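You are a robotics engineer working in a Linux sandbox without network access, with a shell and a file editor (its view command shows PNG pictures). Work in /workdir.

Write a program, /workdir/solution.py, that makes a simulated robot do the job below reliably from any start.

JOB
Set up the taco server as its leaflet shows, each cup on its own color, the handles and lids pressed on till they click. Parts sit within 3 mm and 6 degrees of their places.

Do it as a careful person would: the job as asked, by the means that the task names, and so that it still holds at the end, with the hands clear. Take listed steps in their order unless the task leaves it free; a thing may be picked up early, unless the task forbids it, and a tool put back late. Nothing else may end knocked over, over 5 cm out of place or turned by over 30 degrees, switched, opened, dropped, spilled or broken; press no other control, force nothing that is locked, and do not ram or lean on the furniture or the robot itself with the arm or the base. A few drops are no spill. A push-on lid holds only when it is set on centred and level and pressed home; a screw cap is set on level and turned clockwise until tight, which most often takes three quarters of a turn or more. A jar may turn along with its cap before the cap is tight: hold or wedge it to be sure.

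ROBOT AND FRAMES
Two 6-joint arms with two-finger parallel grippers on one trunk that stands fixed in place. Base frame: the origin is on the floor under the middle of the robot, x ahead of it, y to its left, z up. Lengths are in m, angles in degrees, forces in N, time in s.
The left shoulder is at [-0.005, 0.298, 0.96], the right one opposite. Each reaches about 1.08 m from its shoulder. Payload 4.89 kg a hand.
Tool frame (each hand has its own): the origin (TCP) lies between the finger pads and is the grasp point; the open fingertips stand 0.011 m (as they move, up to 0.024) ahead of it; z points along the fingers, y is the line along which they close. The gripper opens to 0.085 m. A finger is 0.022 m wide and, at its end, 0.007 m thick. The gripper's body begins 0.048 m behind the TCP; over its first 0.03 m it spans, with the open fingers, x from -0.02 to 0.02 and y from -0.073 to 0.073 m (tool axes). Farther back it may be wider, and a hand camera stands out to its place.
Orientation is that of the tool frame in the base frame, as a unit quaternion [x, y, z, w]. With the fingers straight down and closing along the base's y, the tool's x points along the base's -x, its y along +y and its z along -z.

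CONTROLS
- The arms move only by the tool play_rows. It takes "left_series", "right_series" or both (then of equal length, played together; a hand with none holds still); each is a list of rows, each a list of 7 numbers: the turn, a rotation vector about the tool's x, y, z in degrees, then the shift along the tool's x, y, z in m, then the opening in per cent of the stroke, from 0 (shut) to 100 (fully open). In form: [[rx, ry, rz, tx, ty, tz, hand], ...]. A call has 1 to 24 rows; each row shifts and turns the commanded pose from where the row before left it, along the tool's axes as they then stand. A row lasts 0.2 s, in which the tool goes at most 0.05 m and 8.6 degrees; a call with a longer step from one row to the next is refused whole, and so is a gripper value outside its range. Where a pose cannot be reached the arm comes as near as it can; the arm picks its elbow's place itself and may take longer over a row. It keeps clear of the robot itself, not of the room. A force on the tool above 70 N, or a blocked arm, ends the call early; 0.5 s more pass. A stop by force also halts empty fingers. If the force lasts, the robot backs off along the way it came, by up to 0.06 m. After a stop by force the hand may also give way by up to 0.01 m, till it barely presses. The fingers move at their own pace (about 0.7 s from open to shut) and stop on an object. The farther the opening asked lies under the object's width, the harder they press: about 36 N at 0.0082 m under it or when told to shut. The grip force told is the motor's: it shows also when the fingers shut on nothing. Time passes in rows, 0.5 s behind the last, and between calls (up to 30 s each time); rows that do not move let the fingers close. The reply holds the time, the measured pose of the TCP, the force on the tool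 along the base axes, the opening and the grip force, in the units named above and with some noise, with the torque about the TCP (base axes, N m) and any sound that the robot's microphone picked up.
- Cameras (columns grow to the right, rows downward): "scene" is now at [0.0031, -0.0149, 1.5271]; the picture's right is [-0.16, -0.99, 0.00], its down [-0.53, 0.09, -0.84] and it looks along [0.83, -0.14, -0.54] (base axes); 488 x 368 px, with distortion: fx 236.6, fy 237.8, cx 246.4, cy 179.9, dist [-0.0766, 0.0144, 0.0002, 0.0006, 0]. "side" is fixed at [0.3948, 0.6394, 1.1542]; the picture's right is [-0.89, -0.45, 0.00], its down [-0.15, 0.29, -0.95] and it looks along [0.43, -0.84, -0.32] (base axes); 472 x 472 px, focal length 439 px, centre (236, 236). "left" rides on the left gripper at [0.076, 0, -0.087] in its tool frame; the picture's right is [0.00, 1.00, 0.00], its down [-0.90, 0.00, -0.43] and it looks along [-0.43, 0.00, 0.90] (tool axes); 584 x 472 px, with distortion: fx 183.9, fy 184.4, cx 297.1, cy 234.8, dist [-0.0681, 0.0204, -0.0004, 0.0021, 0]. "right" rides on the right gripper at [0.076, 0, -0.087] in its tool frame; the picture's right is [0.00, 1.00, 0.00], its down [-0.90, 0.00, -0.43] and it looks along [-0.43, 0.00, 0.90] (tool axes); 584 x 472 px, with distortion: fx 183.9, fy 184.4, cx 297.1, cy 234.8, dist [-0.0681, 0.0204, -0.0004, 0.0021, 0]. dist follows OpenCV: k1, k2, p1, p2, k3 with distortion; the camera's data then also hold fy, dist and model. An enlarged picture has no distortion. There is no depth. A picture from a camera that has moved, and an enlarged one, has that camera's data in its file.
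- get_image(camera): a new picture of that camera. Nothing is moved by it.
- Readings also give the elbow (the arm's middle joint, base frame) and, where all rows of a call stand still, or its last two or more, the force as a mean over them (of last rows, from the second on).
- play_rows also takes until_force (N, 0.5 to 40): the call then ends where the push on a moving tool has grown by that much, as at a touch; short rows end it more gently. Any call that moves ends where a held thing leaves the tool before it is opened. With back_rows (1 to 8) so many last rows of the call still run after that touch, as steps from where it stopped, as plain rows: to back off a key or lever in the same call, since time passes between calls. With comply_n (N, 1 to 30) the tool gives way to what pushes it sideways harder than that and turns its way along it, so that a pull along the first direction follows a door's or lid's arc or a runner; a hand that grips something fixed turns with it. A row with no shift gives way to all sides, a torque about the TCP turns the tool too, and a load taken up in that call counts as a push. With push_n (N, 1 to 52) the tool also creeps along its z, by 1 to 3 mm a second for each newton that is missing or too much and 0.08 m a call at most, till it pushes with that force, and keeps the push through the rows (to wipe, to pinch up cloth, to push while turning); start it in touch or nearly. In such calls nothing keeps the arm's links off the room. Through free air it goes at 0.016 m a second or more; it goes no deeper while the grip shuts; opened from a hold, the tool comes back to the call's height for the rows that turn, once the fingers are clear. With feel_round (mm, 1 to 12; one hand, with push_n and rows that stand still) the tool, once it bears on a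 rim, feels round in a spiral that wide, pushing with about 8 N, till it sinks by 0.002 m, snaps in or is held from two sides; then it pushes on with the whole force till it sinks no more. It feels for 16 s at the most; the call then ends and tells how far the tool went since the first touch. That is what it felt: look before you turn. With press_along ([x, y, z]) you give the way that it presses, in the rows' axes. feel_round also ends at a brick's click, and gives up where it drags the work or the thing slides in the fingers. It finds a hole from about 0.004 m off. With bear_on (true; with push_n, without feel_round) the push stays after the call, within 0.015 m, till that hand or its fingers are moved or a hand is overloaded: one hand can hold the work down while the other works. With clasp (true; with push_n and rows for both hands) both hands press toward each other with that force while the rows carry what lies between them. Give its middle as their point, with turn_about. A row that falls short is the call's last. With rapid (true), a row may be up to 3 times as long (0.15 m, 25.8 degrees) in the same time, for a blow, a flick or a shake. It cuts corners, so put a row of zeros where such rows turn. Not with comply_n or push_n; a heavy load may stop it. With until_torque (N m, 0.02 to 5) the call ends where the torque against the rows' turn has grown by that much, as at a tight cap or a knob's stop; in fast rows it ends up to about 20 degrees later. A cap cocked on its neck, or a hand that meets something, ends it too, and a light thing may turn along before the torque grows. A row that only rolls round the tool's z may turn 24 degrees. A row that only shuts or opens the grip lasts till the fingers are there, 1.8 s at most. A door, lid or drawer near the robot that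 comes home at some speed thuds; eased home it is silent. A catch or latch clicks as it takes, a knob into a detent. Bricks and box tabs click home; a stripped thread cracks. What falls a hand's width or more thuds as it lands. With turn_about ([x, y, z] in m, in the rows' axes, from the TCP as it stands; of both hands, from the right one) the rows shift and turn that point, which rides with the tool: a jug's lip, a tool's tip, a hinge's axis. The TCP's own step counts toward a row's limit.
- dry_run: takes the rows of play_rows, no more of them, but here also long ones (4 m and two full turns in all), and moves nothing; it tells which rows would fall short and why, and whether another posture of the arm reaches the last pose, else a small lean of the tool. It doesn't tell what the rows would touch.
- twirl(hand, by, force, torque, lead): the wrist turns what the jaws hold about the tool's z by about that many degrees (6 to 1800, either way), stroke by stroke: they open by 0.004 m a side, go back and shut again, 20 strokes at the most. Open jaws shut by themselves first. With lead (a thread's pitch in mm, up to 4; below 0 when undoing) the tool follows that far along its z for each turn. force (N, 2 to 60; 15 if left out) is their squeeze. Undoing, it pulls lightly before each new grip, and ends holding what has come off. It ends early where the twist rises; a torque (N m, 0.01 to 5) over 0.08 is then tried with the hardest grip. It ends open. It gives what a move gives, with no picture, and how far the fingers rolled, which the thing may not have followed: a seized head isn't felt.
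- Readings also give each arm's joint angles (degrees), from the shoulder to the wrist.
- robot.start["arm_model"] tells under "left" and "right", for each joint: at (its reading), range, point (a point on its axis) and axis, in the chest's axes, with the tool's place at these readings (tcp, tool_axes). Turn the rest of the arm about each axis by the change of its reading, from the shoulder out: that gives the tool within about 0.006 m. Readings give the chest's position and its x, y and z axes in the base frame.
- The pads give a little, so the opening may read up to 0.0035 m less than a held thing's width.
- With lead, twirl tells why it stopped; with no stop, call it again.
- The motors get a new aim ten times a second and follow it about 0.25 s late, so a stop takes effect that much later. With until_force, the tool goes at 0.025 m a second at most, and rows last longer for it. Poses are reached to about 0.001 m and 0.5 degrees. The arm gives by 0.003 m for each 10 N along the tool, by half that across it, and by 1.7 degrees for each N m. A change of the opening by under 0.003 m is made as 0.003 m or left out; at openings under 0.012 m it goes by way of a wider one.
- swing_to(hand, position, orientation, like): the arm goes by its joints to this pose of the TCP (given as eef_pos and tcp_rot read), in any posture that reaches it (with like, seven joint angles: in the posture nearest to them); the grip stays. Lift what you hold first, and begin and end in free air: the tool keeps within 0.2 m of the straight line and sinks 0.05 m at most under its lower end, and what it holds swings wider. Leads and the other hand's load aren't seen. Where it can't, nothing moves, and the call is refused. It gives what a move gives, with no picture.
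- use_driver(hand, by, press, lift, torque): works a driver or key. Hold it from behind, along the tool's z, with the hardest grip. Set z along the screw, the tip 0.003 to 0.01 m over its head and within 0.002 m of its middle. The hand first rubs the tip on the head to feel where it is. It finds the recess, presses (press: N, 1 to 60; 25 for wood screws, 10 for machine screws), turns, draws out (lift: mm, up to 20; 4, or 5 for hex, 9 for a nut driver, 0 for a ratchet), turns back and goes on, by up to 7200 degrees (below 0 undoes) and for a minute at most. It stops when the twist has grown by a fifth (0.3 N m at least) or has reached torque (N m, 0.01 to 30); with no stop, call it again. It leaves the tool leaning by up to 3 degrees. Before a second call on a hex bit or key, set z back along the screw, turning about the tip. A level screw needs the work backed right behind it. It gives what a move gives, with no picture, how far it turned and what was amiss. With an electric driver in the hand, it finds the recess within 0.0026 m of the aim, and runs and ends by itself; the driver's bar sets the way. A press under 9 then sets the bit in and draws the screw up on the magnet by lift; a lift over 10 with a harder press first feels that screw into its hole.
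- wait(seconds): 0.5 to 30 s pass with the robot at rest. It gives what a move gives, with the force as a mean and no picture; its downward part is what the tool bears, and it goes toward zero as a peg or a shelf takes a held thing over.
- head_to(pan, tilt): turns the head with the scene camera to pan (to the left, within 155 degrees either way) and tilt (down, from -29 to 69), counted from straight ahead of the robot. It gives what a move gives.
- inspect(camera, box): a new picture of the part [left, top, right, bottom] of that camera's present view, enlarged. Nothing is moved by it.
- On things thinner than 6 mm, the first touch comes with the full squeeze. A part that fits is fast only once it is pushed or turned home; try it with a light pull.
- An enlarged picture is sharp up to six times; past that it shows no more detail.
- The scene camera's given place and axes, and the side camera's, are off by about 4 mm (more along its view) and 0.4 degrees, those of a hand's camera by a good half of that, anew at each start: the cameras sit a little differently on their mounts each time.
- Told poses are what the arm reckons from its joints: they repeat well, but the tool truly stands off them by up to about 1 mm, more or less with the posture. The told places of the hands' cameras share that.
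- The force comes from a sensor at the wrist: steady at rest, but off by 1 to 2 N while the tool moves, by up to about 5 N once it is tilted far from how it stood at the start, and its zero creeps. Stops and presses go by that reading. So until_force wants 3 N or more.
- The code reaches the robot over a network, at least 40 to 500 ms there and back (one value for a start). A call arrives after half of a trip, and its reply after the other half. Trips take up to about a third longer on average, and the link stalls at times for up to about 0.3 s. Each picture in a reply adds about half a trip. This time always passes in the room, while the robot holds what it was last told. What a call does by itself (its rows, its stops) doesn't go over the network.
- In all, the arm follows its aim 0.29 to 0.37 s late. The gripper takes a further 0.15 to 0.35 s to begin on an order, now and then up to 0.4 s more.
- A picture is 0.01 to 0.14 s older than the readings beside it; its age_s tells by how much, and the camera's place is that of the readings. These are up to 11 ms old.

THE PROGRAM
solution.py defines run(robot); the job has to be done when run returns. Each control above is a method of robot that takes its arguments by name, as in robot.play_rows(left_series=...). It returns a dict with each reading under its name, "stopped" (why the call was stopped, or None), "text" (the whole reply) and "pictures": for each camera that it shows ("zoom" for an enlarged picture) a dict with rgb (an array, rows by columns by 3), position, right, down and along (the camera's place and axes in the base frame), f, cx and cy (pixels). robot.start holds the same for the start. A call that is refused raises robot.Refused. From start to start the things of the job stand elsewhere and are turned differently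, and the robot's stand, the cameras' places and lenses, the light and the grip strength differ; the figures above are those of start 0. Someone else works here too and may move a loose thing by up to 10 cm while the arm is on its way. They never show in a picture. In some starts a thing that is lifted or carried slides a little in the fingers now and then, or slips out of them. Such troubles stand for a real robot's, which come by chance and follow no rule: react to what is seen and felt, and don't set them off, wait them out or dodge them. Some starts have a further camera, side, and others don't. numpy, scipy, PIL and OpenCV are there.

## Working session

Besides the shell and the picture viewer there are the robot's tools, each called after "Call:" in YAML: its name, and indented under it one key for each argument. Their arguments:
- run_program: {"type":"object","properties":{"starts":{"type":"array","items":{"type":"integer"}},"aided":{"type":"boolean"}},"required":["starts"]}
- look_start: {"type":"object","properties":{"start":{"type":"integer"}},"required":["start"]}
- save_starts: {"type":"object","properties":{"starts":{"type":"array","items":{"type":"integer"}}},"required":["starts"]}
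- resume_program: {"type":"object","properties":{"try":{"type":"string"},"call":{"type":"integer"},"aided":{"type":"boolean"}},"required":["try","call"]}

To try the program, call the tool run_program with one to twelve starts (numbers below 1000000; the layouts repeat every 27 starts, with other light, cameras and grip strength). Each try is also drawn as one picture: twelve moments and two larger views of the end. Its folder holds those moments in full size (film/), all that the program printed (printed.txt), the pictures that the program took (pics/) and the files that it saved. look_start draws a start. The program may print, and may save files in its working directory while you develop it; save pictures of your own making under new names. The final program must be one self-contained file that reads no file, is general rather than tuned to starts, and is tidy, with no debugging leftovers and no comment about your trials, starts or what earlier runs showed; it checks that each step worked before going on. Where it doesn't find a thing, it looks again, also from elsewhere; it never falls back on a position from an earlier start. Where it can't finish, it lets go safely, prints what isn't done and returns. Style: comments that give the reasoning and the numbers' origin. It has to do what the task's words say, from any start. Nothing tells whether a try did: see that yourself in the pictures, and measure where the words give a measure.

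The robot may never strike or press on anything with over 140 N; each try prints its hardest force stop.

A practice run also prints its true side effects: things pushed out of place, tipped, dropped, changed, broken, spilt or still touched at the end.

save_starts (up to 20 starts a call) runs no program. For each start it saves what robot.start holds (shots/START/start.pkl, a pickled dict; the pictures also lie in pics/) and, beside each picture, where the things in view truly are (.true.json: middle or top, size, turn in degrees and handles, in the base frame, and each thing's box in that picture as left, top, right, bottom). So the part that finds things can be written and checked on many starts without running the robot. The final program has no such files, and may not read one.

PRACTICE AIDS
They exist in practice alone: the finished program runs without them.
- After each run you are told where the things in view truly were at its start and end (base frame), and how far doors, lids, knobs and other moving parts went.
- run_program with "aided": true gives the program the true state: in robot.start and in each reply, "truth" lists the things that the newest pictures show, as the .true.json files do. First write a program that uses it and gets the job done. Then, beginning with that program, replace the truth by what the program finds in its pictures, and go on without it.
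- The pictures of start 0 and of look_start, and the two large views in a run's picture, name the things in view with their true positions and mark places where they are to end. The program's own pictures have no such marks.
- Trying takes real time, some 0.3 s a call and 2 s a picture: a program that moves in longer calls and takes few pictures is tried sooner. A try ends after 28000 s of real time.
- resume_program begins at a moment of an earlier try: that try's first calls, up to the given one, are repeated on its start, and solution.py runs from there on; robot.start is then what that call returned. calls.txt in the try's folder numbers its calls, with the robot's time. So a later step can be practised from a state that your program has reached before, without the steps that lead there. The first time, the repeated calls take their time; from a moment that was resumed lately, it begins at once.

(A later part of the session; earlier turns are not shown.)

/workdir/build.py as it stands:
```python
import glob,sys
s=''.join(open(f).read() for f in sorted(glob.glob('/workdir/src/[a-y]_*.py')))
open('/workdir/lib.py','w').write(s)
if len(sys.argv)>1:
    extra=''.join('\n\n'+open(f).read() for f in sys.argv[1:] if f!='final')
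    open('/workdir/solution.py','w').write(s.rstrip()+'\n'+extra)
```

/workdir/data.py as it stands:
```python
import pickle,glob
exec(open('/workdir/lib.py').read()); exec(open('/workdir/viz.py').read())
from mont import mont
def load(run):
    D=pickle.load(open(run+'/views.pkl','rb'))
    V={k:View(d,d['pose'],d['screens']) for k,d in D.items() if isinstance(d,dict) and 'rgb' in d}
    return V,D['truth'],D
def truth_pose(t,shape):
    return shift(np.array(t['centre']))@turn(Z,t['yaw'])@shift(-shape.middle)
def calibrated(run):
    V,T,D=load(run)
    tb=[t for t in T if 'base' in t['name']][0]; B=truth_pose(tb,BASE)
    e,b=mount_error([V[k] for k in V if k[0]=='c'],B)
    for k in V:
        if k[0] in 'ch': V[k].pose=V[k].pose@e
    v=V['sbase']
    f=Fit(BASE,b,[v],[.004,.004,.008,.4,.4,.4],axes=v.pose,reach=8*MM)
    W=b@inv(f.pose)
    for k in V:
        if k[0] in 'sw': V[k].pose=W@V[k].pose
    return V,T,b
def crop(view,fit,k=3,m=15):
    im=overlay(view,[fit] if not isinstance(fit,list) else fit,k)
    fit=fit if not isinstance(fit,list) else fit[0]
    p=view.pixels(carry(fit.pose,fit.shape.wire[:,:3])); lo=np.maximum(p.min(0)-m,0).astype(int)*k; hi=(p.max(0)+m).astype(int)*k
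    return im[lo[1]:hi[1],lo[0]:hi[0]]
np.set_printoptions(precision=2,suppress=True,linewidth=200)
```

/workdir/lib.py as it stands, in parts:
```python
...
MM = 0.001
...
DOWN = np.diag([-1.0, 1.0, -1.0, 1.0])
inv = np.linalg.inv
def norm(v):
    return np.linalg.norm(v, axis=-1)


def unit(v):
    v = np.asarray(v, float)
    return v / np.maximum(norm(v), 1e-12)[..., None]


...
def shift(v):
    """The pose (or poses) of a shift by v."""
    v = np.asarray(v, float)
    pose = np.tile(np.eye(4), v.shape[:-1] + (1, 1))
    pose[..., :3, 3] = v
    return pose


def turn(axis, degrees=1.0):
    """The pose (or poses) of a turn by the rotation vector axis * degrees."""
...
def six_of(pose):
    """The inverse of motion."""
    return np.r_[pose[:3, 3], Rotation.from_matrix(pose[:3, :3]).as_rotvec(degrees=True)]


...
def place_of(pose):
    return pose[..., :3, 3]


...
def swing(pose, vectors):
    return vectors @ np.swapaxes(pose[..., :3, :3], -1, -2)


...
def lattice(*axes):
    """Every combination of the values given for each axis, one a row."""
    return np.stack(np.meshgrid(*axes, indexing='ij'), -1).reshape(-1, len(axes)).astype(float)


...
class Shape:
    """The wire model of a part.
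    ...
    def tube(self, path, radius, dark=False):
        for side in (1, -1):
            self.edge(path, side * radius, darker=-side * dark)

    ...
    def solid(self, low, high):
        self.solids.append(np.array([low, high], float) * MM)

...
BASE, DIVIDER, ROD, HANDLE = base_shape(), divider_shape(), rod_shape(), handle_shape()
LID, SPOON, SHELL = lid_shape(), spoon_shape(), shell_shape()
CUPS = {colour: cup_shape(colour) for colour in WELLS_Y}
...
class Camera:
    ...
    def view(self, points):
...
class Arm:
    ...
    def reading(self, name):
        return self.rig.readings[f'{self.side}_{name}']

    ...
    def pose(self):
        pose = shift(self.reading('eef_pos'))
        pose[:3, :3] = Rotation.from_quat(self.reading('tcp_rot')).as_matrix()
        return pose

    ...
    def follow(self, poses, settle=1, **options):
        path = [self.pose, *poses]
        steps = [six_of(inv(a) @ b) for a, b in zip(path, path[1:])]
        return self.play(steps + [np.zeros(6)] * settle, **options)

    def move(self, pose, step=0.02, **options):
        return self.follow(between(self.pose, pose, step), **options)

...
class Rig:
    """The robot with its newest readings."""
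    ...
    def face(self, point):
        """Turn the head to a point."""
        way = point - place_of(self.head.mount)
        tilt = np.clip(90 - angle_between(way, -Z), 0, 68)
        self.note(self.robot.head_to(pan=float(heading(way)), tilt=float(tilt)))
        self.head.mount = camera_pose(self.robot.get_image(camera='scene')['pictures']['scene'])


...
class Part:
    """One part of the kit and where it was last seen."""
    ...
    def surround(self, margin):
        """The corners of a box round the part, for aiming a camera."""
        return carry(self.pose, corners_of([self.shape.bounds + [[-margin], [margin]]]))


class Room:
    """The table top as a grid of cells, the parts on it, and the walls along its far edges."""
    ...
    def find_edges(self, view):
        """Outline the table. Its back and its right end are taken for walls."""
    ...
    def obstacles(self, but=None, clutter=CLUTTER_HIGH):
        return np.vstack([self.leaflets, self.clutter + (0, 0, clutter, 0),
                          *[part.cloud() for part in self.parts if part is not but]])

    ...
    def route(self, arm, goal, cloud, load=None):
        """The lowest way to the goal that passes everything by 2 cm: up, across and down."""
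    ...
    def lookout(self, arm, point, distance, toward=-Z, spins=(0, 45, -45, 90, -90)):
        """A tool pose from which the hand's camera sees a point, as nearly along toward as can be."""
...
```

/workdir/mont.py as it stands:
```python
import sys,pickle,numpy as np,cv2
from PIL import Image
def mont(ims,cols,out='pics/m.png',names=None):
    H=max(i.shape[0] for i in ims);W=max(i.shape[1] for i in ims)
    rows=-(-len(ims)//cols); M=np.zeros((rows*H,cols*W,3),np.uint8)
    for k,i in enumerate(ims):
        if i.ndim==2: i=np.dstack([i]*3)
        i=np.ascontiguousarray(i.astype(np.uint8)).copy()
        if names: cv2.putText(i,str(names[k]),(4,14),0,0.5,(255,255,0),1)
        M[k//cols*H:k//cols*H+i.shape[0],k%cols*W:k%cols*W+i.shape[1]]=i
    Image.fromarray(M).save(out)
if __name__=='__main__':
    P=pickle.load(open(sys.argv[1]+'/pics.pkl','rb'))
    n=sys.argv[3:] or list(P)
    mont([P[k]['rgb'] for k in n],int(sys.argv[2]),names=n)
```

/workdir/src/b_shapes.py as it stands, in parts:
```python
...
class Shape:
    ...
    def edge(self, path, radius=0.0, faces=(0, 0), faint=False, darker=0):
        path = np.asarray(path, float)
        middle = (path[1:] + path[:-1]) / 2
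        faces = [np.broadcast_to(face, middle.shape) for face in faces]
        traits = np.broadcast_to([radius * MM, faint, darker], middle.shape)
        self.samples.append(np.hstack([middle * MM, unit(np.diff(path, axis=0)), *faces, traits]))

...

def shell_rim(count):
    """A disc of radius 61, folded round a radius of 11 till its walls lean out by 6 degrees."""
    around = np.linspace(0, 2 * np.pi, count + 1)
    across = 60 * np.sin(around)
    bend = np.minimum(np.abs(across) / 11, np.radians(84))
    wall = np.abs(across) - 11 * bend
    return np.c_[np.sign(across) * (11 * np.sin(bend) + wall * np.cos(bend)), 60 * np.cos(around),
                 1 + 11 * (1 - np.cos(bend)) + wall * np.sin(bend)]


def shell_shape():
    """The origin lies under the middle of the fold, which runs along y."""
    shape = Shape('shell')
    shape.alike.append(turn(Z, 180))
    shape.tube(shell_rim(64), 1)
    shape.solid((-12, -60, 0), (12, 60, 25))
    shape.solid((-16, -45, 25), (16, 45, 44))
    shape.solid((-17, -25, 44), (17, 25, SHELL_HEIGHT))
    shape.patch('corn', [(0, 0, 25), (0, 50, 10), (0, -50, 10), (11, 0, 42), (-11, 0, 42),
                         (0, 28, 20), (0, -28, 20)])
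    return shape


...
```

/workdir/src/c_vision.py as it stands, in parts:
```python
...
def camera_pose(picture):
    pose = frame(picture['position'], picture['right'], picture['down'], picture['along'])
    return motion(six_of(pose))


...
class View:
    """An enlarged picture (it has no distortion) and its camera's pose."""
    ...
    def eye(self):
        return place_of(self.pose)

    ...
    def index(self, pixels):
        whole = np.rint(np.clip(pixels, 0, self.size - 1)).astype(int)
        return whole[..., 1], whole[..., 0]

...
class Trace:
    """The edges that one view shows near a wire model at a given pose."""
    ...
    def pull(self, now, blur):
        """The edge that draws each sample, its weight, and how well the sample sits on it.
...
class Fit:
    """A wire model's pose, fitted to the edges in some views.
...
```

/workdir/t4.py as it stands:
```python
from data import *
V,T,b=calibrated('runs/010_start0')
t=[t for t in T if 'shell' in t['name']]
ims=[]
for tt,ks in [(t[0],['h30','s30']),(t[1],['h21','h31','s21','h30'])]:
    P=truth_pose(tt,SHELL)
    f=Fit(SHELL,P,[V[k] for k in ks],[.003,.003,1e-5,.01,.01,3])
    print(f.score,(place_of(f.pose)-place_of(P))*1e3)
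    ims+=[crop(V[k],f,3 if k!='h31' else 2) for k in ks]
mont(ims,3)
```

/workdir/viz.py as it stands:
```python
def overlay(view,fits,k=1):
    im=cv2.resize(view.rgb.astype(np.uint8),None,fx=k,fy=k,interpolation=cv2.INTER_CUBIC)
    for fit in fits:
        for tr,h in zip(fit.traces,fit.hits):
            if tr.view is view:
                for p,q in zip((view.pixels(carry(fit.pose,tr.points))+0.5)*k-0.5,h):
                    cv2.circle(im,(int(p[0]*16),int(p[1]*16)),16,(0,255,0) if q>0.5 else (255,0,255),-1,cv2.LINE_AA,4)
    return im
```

View /workdir/pics/m.png

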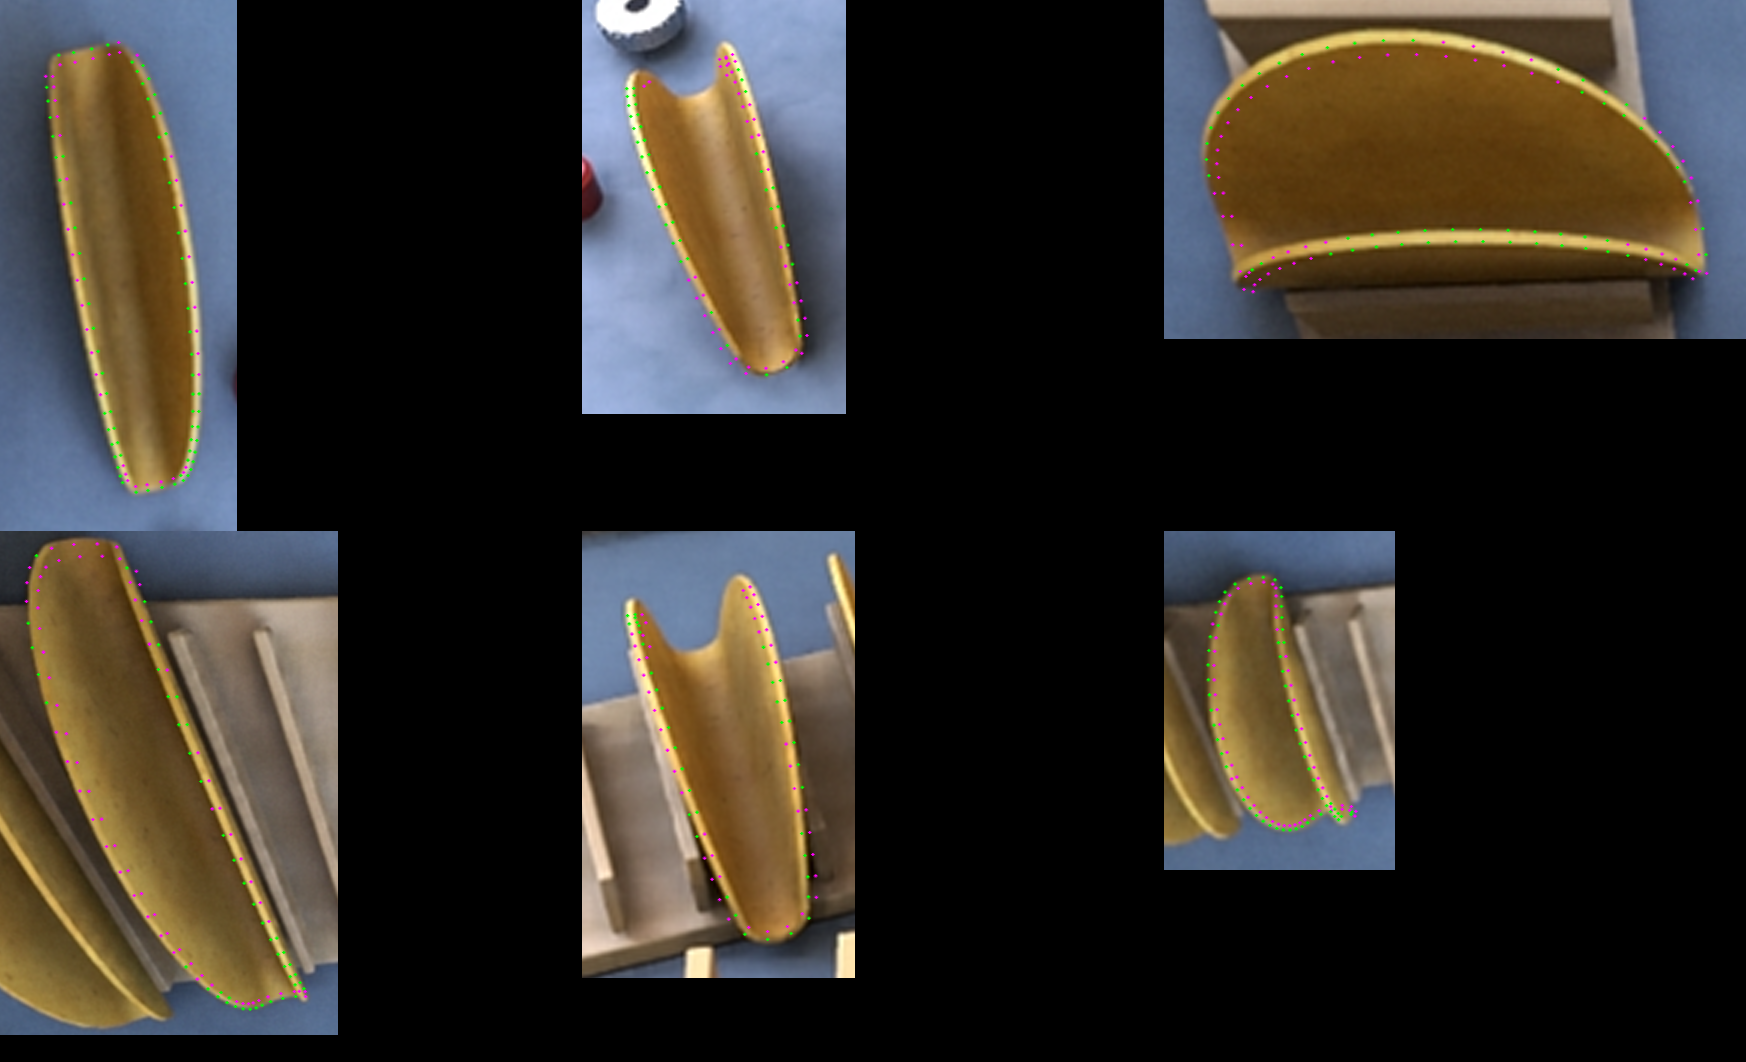

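```bash
cd /workdir && cat > t5.py <<'E'
from data import *
from scipy.optimize import minimize
V,T,b=calibrated('runs/010_start0')
t=[t for t in T if 'shell' in t['name']]
def make(p,n=96):
    r,lean,L,A,e,tr=p
    a=np.linspace(0,2*np.pi,n+1)
    s=np.sin(a); c=np.cos(a); k=(abs(s)**e+abs(c)**e)**(-1/e)
    across=A*s*k
    bend=np.minimum(abs(across)/r,np.radians(90-lean)); wall=abs(across)-r*bend
    rim=np.c_[np.sign(across)*(r*np.sin(bend)+wall*np.cos(bend)),L*c*k,1+r*(1-np.cos(bend))+wall*np.sin(bend)]
    sh=Shape('s'); sh.tube(rim,tr); sh.solid((-1,-1,26),(1,1,28)); sh.rim=rim
    return sh
cases=[(t[0],['h30','s30']),(t[1],['h21','h31','s21','h30','s20']),(t[2],['h21','s21','h30','s20'])]
P=[truth_pose(tt,SHELL)@shift([0,0,.0006]) for tt,_ in cases]
p=np.array([10,7,60.5,60,2,1.0])
for blur in (1.2,0.8,0.5,0.5):
    sh=make(p)
    F=[Fit(sh,q,[V[k] for k in ks],[.003,.003,1e-5,1,1,3],reach=2*MM) for q,(_,ks) in zip(P,cases)]
    def cost(p):
        sh=make(p); tot=0;n=0
        for f,(_,ks) in zip(F,cases):
            for k in ks:
                tr=Trace(sh,f.pose,V[k],3*MM); h=tr.pull(np.zeros(len(tr.points)),blur*MM)[2]; tot+=h.sum(); n+=len(h)
        return -tot/n
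    r=minimize(cost,p,method='Nelder-Mead',options=dict(initial_simplex=np.vstack([p,p+np.diag([1,1,.7,.7,.1,.15])]),maxfev=200)); p=r.x
    print(p,r.fun,[round(f.score,2) for f in F],make(p).rim.max(0),[six_of(inv(q)@f.pose)*[1e3,1e3,1e3,1,1,1] for q,f in zip(P,F)])
ims=[]
for f,(_,ks) in list(zip(F,cases))[:2]: ims+=[crop(V[k],f,3 if k!='h31' else 2) for k in ks[:4]]
mont(ims,3)
E
python3 t5.py
```

```text
[ 9.52 10.02 61.49 60.84  1.91  0.01] -0.8248770931548036 [np.float64(0.58), np.float64(0.51), np.float64(0.57)] [17.65 61.49 55.69] [array([ 0.63,  0.08,  0.  , -0.23,  0.02, -0.09]), array([-1.21, -0.45,  0.01,  0.26,  1.39,  0.23]), array([-0.27, -0.73,  0.  ,  0.31, -0.99,  0.75])]
[ 9.26 10.53 61.38 59.63  1.97  0.  ] -0.8409246724443946 [np.float64(0.83), np.float64(0.75), np.float64(0.82)] [17.65 61.38 54.56] [array([0.4 , 0.1 , 0.  , 0.  , 0.15, 0.1 ]), array([-0.41, -0.51,  0.  ,  0.59, -0.24,  0.35]), array([-0.95, -0.42,  0.  ,  0.61,  0.26,  0.5 ])]
[ 9.3  10.49 61.31 59.52  1.98 -0.  ] -0.8194640062486027 [np.float64(0.84), np.float64(0.79), np.float64(0.85)] [17.63 61.31 54.45] [array([ 0.33,  0.13,  0.  , -0.08,  0.28,  0.12]), array([-0.26, -0.53,  0.  ,  0.75, -0.46,  0.23]), array([-0.91, -0.42,  0.  ,  0.66,  0.21,  0.48])]
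[ 9.31 10.46 61.29 59.58  1.98 -0.  ] -0.8211629966078912 [np.float64(0.86), np.float64(0.79), np.float64(0.85)] [17.63 61.29 54.5 ] [array([ 0.34,  0.15,  0.  , -0.09,  0.28,  0.11]), array([-0.27, -0.53,  0.  ,  0.75, -0.45,  0.22]), array([-0.91, -0.42,  0.  ,  0.67,  0.21,  0.47])]
```

View /workdir/pics/m.png

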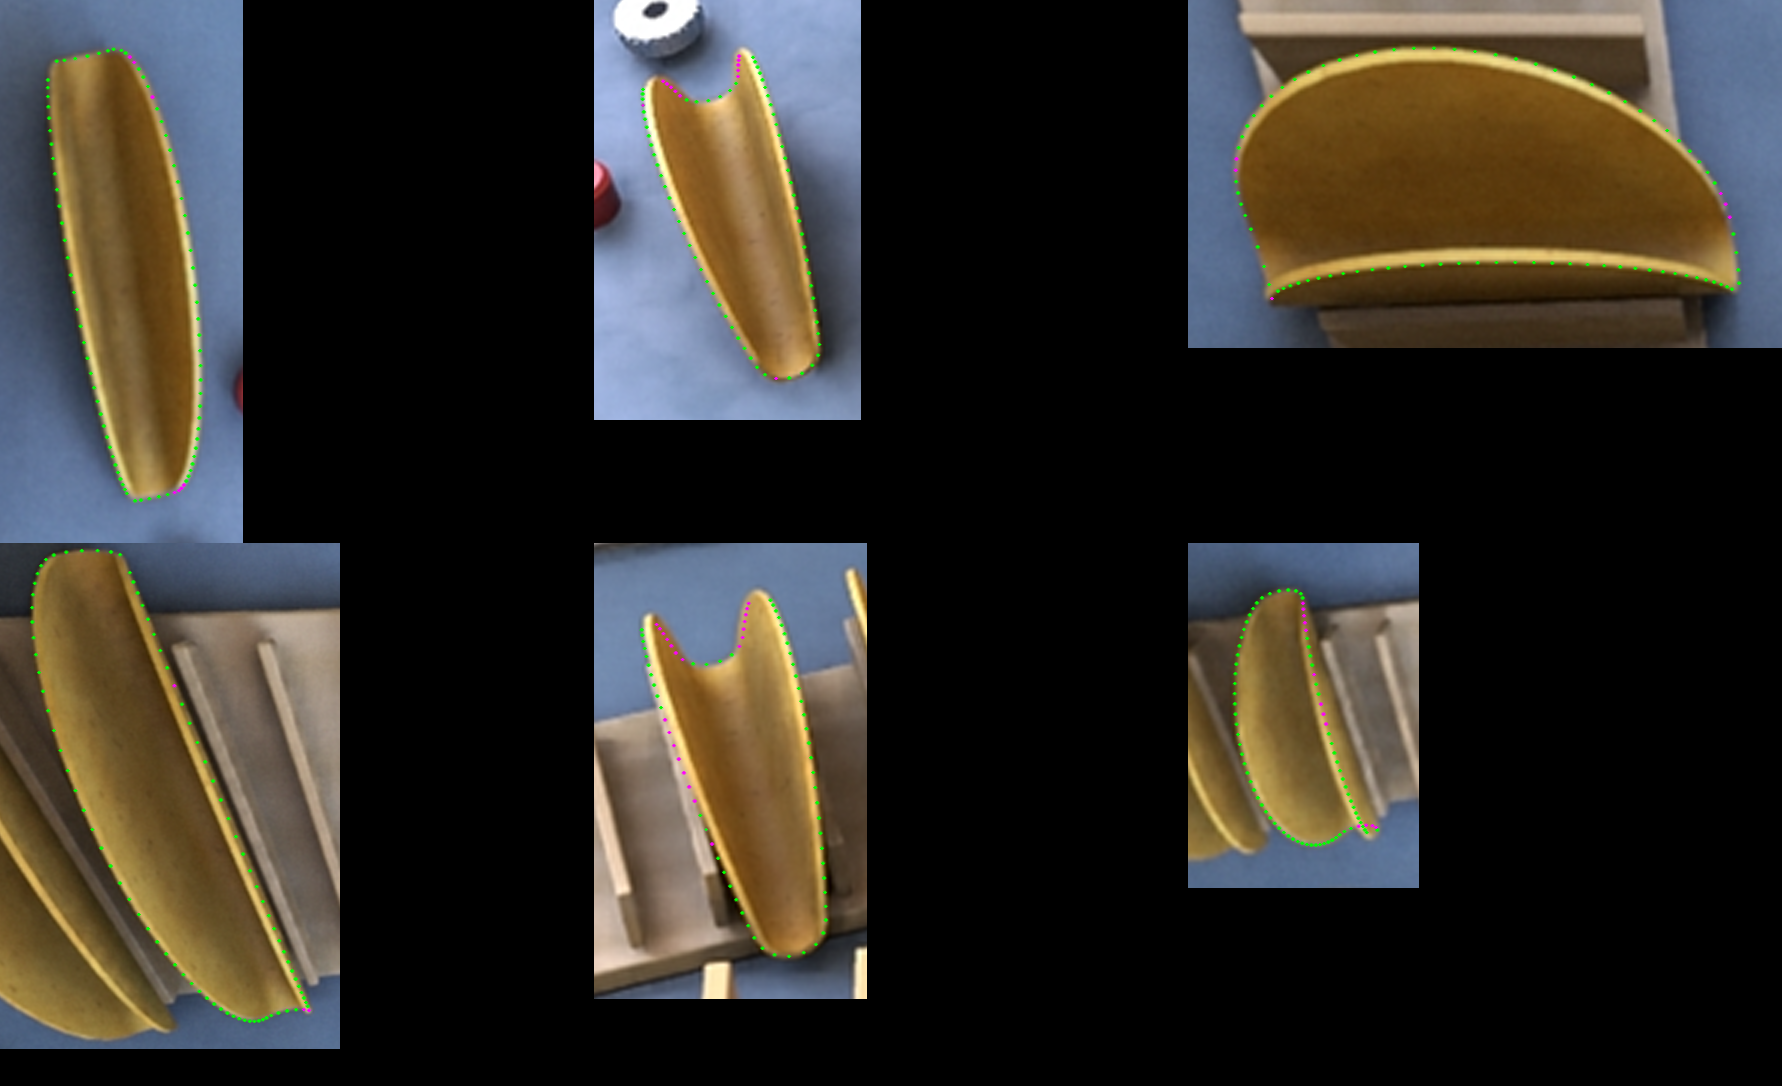

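```bash
cd /workdir && python3 - <<'E'
p='src/b_shapes.py'; s=open(p).read()
a=s.index("def shell_rim"); b=s.index("def shell_shape")
s=s[:a]+'''def shell_rim(angles, inset=0):
    """A disc, folded round a radius of 9.3 till its walls lean out by 10.5 degrees."""
    across, along = 60 * np.sin(np.radians(angles)), 61.3 * np.cos(np.radians(angles))
    bend = np.minimum(np.abs(across) / 9.3, np.radians(79.5))
    wall, radius = np.abs(across) - 9.3 * bend, 9.3 - inset
    return np.c_[np.sign(across) * (radius * np.sin(bend) + wall * np.cos(bend)), along,
                 10 - radius * np.cos(bend) + wall * np.sin(bend)]


'''+s[b:]
s=s.replace("    shape.tube(shell_rim(64), 1)\n","""    shape.edge(shell_rim(np.linspace(0, 360, 73)))
    for side in (1, -1):
        shape.edge(shell_rim(side * np.linspace(40, 140, 15), inset=2.2))
""")
open(p,'w').write(s)
E
python3 build.py; cat t1.py | head -60; python3 t4.py
```

```text
from lib import *; import pickle,time; from mont import mont
exec(open('viz.py').read())
np.set_printoptions(precision=2,suppress=True,linewidth=150)
P=pickle.load(open('runs/004_start4/pics.pkl','rb'))
V={k:View(p,camera_pose(p)) for k,p in P.items()}
B=shift([0.733,-0.266,0.76])@turn(Z,-87)
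ks=['base','base_a','base_b','base90','base-90']
t=time.time();E,B=mount_error([V[k] for k in ks],B);print(time.time()-t)
S=[1e3]*3+[1]*3
print(six_of(E)*S,six_of(B)*S)
for k,v in V.items():
    if P[k]['cam']=='right': v.pose=v.pose@E
free=[.01]*3+[5]*3
for k in ks:
    f=Fit(BASE,B,[V[k]],free); print(k,f.score,six_of(inv(B)@f.pose)*S)
F=[Fit(BASE,B,[V['base_b']],free)]
for sh,p,vs in [(DIVIDER,shift([0.734,-0.033,0.754])@turn(Z,-75),['div']),(ROD,shift([0.890,-0.361,0.766])@turn(Z,-91),['rod','base90']),
  (HANDLE,shift([0.932,-0.277,0.757])@turn(Z,-1),['rod','base90']),(SPOON,shift([0.93,-0.357,0.743])@turn(Z,-91),['spoons','base-90']),
  (CUPS['green'],shift([0.725,-0.568,0.74]),['cups']),(LID,shift([0.846,-0.579,0.74]),['cups']),(SHELL,shift([0.909,0.018,0.748])@turn(Z,-92),['divtop'])]:
    t=time.time();f=Fit(sh,p,[V[k] for k in vs],free);F.append(f);print(sh.name,round(f.score,2),f.seen,six_of(f.pose)*S,round(time.time()-t,2))
mont([overlay(V[k],F) for k in ['base_b','div','rod','spoons','cups','divtop']],3)
pickle.dump(E,open('E4.pkl','wb'))
0.8333937099056699 [-0.3  0.6  0. ]
0.731879119881715 [-0.66  0.58  0.  ]
```

```bash
cd /workdir && cat > t6.py <<'E'
from data import *
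P=pickle.load(open('runs/004_start4/pics.pkl','rb')); print(list(P))
V={k:View(p,camera_pose(p)) for k,p in P.items()}
E=pickle.load(open('E4.pkl','rb'))
for k,v in V.items():
    if P[k]['cam']=='right': v.pose=v.pose@E
S=[1e3]*3+[1]*3;free=[.01]*3+[5]*3
ims=[]
for sh,p,vs in [(ROD,shift([0.890,-0.361,0.766])@turn(Z,-91),['rod','base90']),
  (HANDLE,shift([0.932,-0.277,0.757])@turn(Z,-1),['rod','spoons','base90']),(SPOON,shift([0.93,-0.357,0.743])@turn(Z,-91),['spoons','base-90','rod','base90']),
  (CUPS['green'],shift([0.725,-0.568,0.74]),['cups']),(LID,shift([0.846,-0.579,0.74]),['cups'])]:
    f=Fit(sh,p,[V[k] for k in vs],free);print(sh.name,round(f.score,2),f.seen,six_of(f.pose)*S)
    for k in vs[:3 if sh is SPOON else 2 if sh is HANDLE else 1]:
        im=crop(V[k],f,4); s=min(1,450/max(im.shape[:2])); ims.append(cv2.resize(im,None,fx=s,fy=s,interpolation=cv2.INTER_AREA))
mont(ims,4)
E
python3 t6.py; ls runs runs/*/*.pkl
```

```text
['full', 'base', 'base_a', 'base_b', 'base90', 'base-90', 'full2', 'handle', 'spoons', 'rod', 'div', 'cups', 'fing100', 'fing20', 'hand', 'hand2', 'divtop']
tie rod 0.64 149 [ 892.   -359.83  765.73    0.6     0.47  -90.7 ]
handle 0.78 87 [ 933.82 -280.51  757.54   -0.15   -1.71   -0.88]
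spoon 0.62 150 [ 928.98 -353.27  742.36    0.68    2.17  -91.75]
green cup 0.97 54 [ 727.07 -568.48  741.26    0.35    0.21   -0.  ]
lid 0.94 52 [ 846.67 -580.02  736.52   -0.69    0.8     0.  ]
runs/004_start4/pics.pkl
runs/005_start4/pics.pkl
runs/006_start4/pics.pkl
runs/009_start31/pics.pkl
runs/009_start58/pics.pkl
runs/009_start85/pics.pkl
runs/010_start0/views.pkl

runs:
002_start1
003_start1
004_start4
005_start4
006_start4
007_start4
008_start31
009_start31
009_start58
009_start85
010_start0
```

View /workdir/pics/m.png

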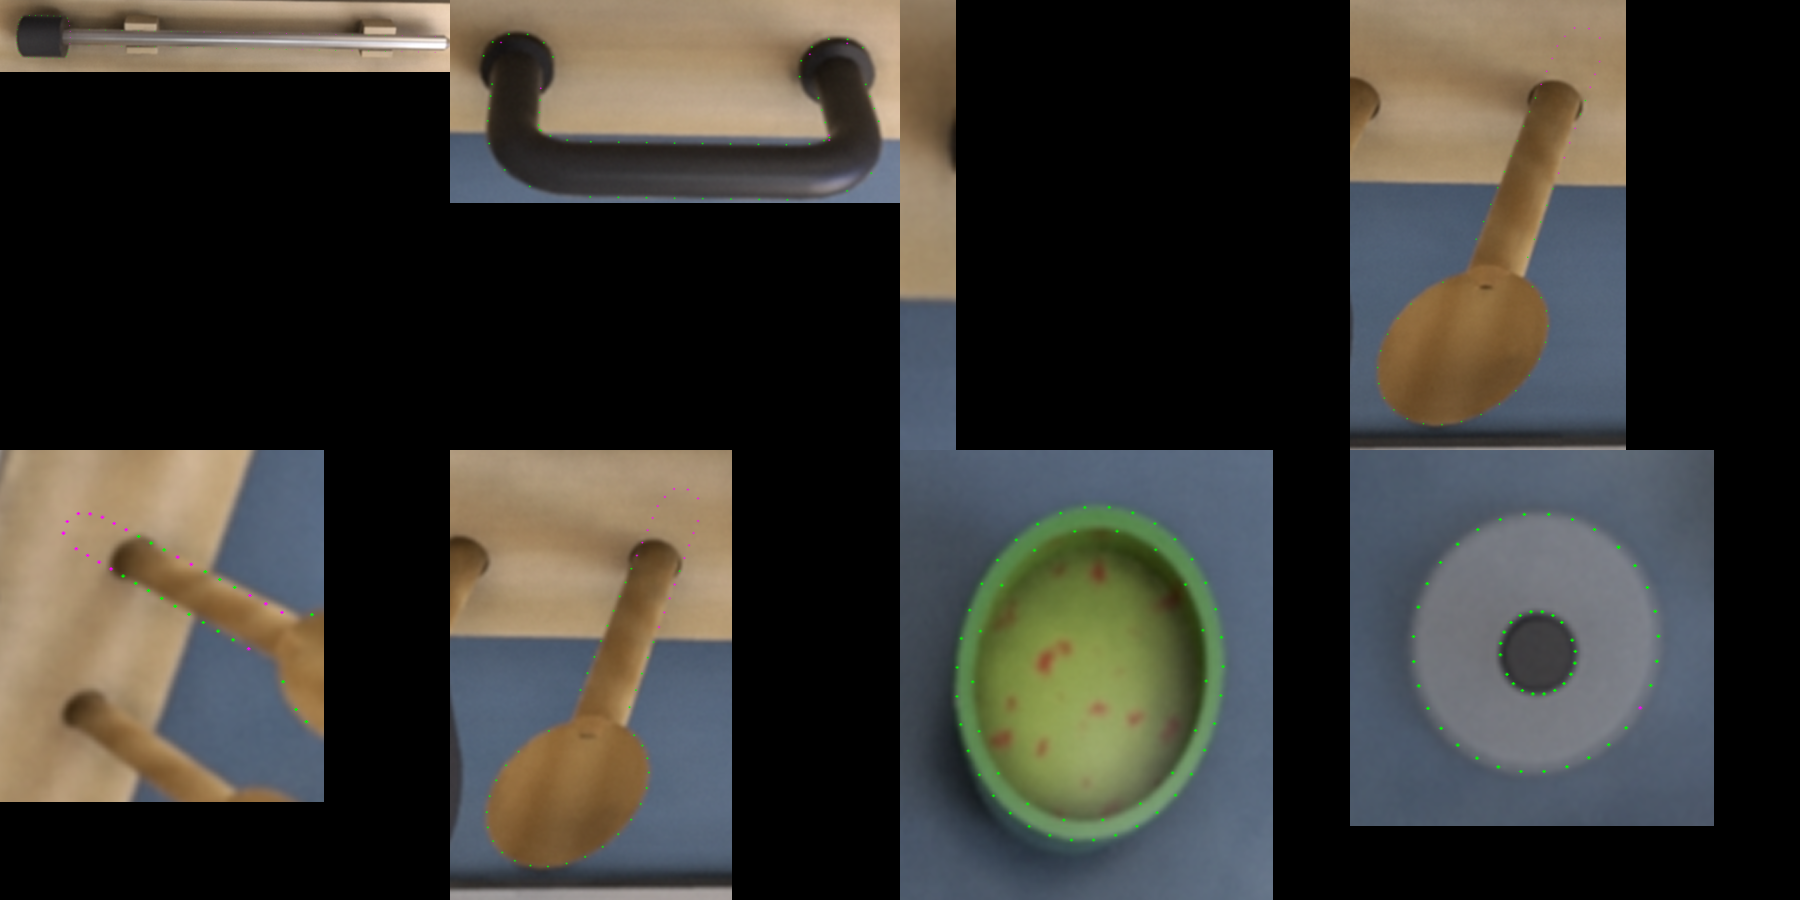

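```bash
cd /workdir && python3 - <<'E'
from data import *
V,T,b=calibrated('runs/010_start0')
v=V['h10']; r=swing(v.pose,np.r_[(np.array([139,160])-v.centre)/v.f,1]); print((v.eye+r*(0.745-v.eye[2])/r[2])*1000)
E
cat > dev_close.py <<'E'
import pickle
def run(robot):
    rig=Rig(robot); R,L=rig.arms
    truth=robot.start['truth']; tb=[t for t in truth if 'base' in t['name']][0]
    B=shift(np.array(tb['centre'])+[0,0,0.01])@turn(Z,tb['yaw'])
    out={'truth':truth,'model':robot.start['arm_model']}
    def keep(name,v):
        out[name]=dict(rgb=v.rgb.astype(np.uint8),f=v.f,cx=v.centre[0]+.5,cy=v.centre[1]+.5,pose=v.pose,screens=v.screens,q=R.reading('joint angles'))
        return v
    L.move(shift([0.45,0.5,1.05])@DOWN,0.04)
    R.move(shift([0.36,-0.42,0.86])@DOWN,0.04)
    rig.face(place_of(B)+[0.05,0,0])
    room=Room(rig,0.74); room.parts.append(Part(BASE,B))
    for y in (-.35,-.385,-.42): room.parts.append(Part(SPOON,shift([.948,y,.743])))
    room.leaflets=np.array([(1.04+h/2.4,y,.74+h,0) for h in np.arange(0,.3,.01) for y in np.arange(-.55,.45,.01)])
    room.clutter=np.c_[lattice(np.arange(.6,1,.02),np.arange(-.8,.5,.02),[.74]),np.zeros(20*65)]
    room.find_edges(keep('wide',rig.head.view(lattice((0.5,1.4),(-1.1,0.5),[0.74]))))
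    keep('sbase',rig.head.view(room.parts[0].surround(0.02)))
    def go(T):
        s=R.follow(room.route(R,T,room.obstacles()),settle=2)
        e=six_of(inv(T)@R.pose)
        if s or norm(e[:3])>0.003: print('OFF',s,e)
    for k,(spin,tilt,d) in enumerate([(0,(0,0),.22),(150,(15,0),.24),(0,(0,-25),.22),(-150,(-15,0),.24)]):
        go(room.lookout(R,place_of(B),d,swing(turn(np.r_[tilt,0]),-Z),(spin,)))
        keep(f'c{k}',R.camera.view(room.parts[0].surround(0.01)))
    for name,c,r,dirs in [('cup',(.725,-.484,.76),.04,[(0,0,-1),(1,0,-1),(1,-1,-.8),(0,-1,-1)]),('lid',(.652,-.495,.75),.04,[(0,0,-1),(1,0,-1),(1,-1,-.8),(0,-1,-1)]),
          ('spoon',(.948,-.35,.80),.05,[(.3,0,-1),(1,0,-1),(1,-1,-1),(.1,-1,-1),(1,1,-1.2)]),('rod',(.908,-.29,.766),.09,[(0,0,-1),(1,0,-1),(.5,-1,-1),(.6,.6,-1)]),
          ('handle',(.943,.158,.747),.05,[(.4,.3,-1),(1,0,-1),(.3,1,-1)]),('div',(.684,-.042,.775),.09,[(0,0,-1),(0,1,-1),(1,1,-1)])]:
        for k,d in enumerate(dirs):
            try:
                go(room.lookout(R,np.array(c),0.2,unit(d)))
                keep(f'h{name}{k}',R.camera.view(c+r*np.vstack([np.eye(3),-np.eye(3)])))
            except Setback as e: print(name,k,e)
    pickle.dump(out,open('views.pkl','wb'))
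E
python3 build.py dev_close.py
```

```text
[ 636.51 -494.28  745.  ]
```

```bash
cd /workdir && sed -i 's/(.652,-.495,.75)/(.6365,-.494,.75)/' dev_close.py && python3 build.py dev_close.py
```

```text
(no output)
```

Call:
run_program:
  starts: [0]
  aided: true

```text
start 0: the program ran to its end; ended at 106 s after 61 calls; force stops 0; side effects: none; picture: runs/011_start0/film.png
truly, at the start (base frame, m): taco server base middle [0.776, -0.265, 0.75], turned -91.0 degrees; rack divider middle [0.699, 0.065, 0.77], turned -98.0 degrees; rack divider middle [0.694, 0.03, 0.77], turned -98.0 degrees; rack divider middle [0.689, -0.006, 0.77], turned -98.0 degrees; rack divider middle [0.684, -0.042, 0.77], turned -98.0 degrees; taco shell middle [0.69, 0.136, 0.767], turned 100.0 degrees; taco shell middle [0.882, 0.007, 0.775], turned -86.0 degrees; taco shell middle [0.886, -0.047, 0.775], turned -86.0 degrees; tie rod middle [0.908, -0.29, 0.766], turned -180.0 degrees; guacamole cup middle [0.725, -0.484, 0.759], turned 88.0 degrees; dip spoon middle [0.948, -0.35, 0.79], turned -90.0 degrees; salsa cup middle [0.805, -0.681, 0.759], turned 119.0 degrees; dip spoon middle [0.948, -0.385, 0.79], turned -90.0 degrees; sour cream cup middle [0.82, -0.586, 0.759], turned 76.0 degrees; dip spoon middle [0.948, -0.42, 0.79], turned -90.0 degrees; carrying handle middle [0.943, 0.158, 0.747], turned 166.0 degrees
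truly, at the end (base frame, m): taco server base middle [0.776, -0.265, 0.75], turned -91.0 degrees; rack divider middle [0.699, 0.065, 0.77], turned -98.0 degrees; rack divider middle [0.694, 0.03, 0.77], turned -98.0 degrees; rack divider middle [0.689, -0.006, 0.77], turned -98.0 degrees; rack divider middle [0.684, -0.042, 0.77], turned -98.0 degrees; taco shell middle [0.69, 0.136, 0.767], turned 100.0 degrees; taco shell middle [0.882, 0.007, 0.775], turned -86.0 degrees; taco shell middle [0.886, -0.047, 0.775], turned -86.0 degrees; tie rod middle [0.908, -0.29, 0.766], turned -180.0 degrees; guacamole cup middle [0.725, -0.484, 0.759], turned 88.0 degrees; dip spoon middle [0.948, -0.35, 0.79], turned -90.0 degrees; salsa cup middle [0.805, -0.681, 0.759], turned 119.0 degrees; dip spoon middle [0.948, -0.385, 0.79], turned -90.0 degrees; sour cream cup middle [0.82, -0.586, 0.759], turned 76.0 degrees; dip spoon middle [0.948, -0.42, 0.79], turned -90.0 degrees; carrying handle middle [0.943, 0.158, 0.747], turned 166.0 degrees
```

```bash
cd /workdir && cat > t7.py <<'E'
from data import *
V,T,b=calibrated('runs/011_start0')
S=[1e3]*3+[1]*3;free=[.01]*3+[5]*3
print(six_of(b)*S)
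G={'cup':(CUPS['green'],shift([.725,-.484,.74])),'lid':(LID,shift([.6365,-.494,.74])),'spoon':(SPOON,shift([.948,-.35,.743])@turn(Z,-90)),
'rod':(ROD,shift([.908,-.355,.766])@turn(Z,-90)),'handle':(HANDLE,shift([.943,.158,.747])@turn(Z,166)@turn(Y,95)@shift(-HANDLE.middle)),'div':(DIVIDER,shift([.684,-.042,.754])@turn(Z,-98))}
if __name__=='__main__':
  ims=[]
  for n,(sh,p) in G.items():
    ks=[k for k in V if k.startswith('h'+n)]
    f=Fit(sh,p,[V[k] for k in ks],free);print(sh.name,round(f.score,2),f.seen,six_of(f.pose)*S,six_of(inv(p)@f.pose)*S)
    for k in ks[:4]:
        v=V[k]; im=overlay(v,[f],1)[40:-40,60:-60]; ims.append(im)
  mont(ims[:16],4); mont(ims[16:],3,out='pics/m2.png')
E
python3 t7.py
```

```text
[ 774.99 -264.74  760.67   -0.     -0.    -90.29]
green cup 0.95 261 [ 724.21 -483.84  740.55   -0.18   -0.14   -0.21] [-0.79  0.16  0.55 -0.18 -0.14 -0.21]
lid 0.79 223 [ 638.27 -494.56  740.06    0.54    0.91   -0.02] [ 1.77 -0.56  0.06  0.54  0.91 -0.02]
spoon 0.69 245 [ 948.96 -349.19  743.94    1.89   -2.16  -89.04] [-0.81  0.96  0.94  2.59 -0.17  0.94]
tie rod 0.71 300 [ 907.66 -353.92  766.27   -0.32   -0.67  -90.12] [-1.08 -0.34  0.27  0.22 -0.63 -0.12]
handle 0.54 191 [ 955.42  153.36  745.51 -126.58   15.37  113.29] [ 2.63  1.49  1.26 -0.    1.32 -0.16]
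divider 0.85 241 [684.04 -40.05 754.13   1.23   0.84 -97.69] [-1.94 -0.23  0.13  0.15  1.31  0.31]
```

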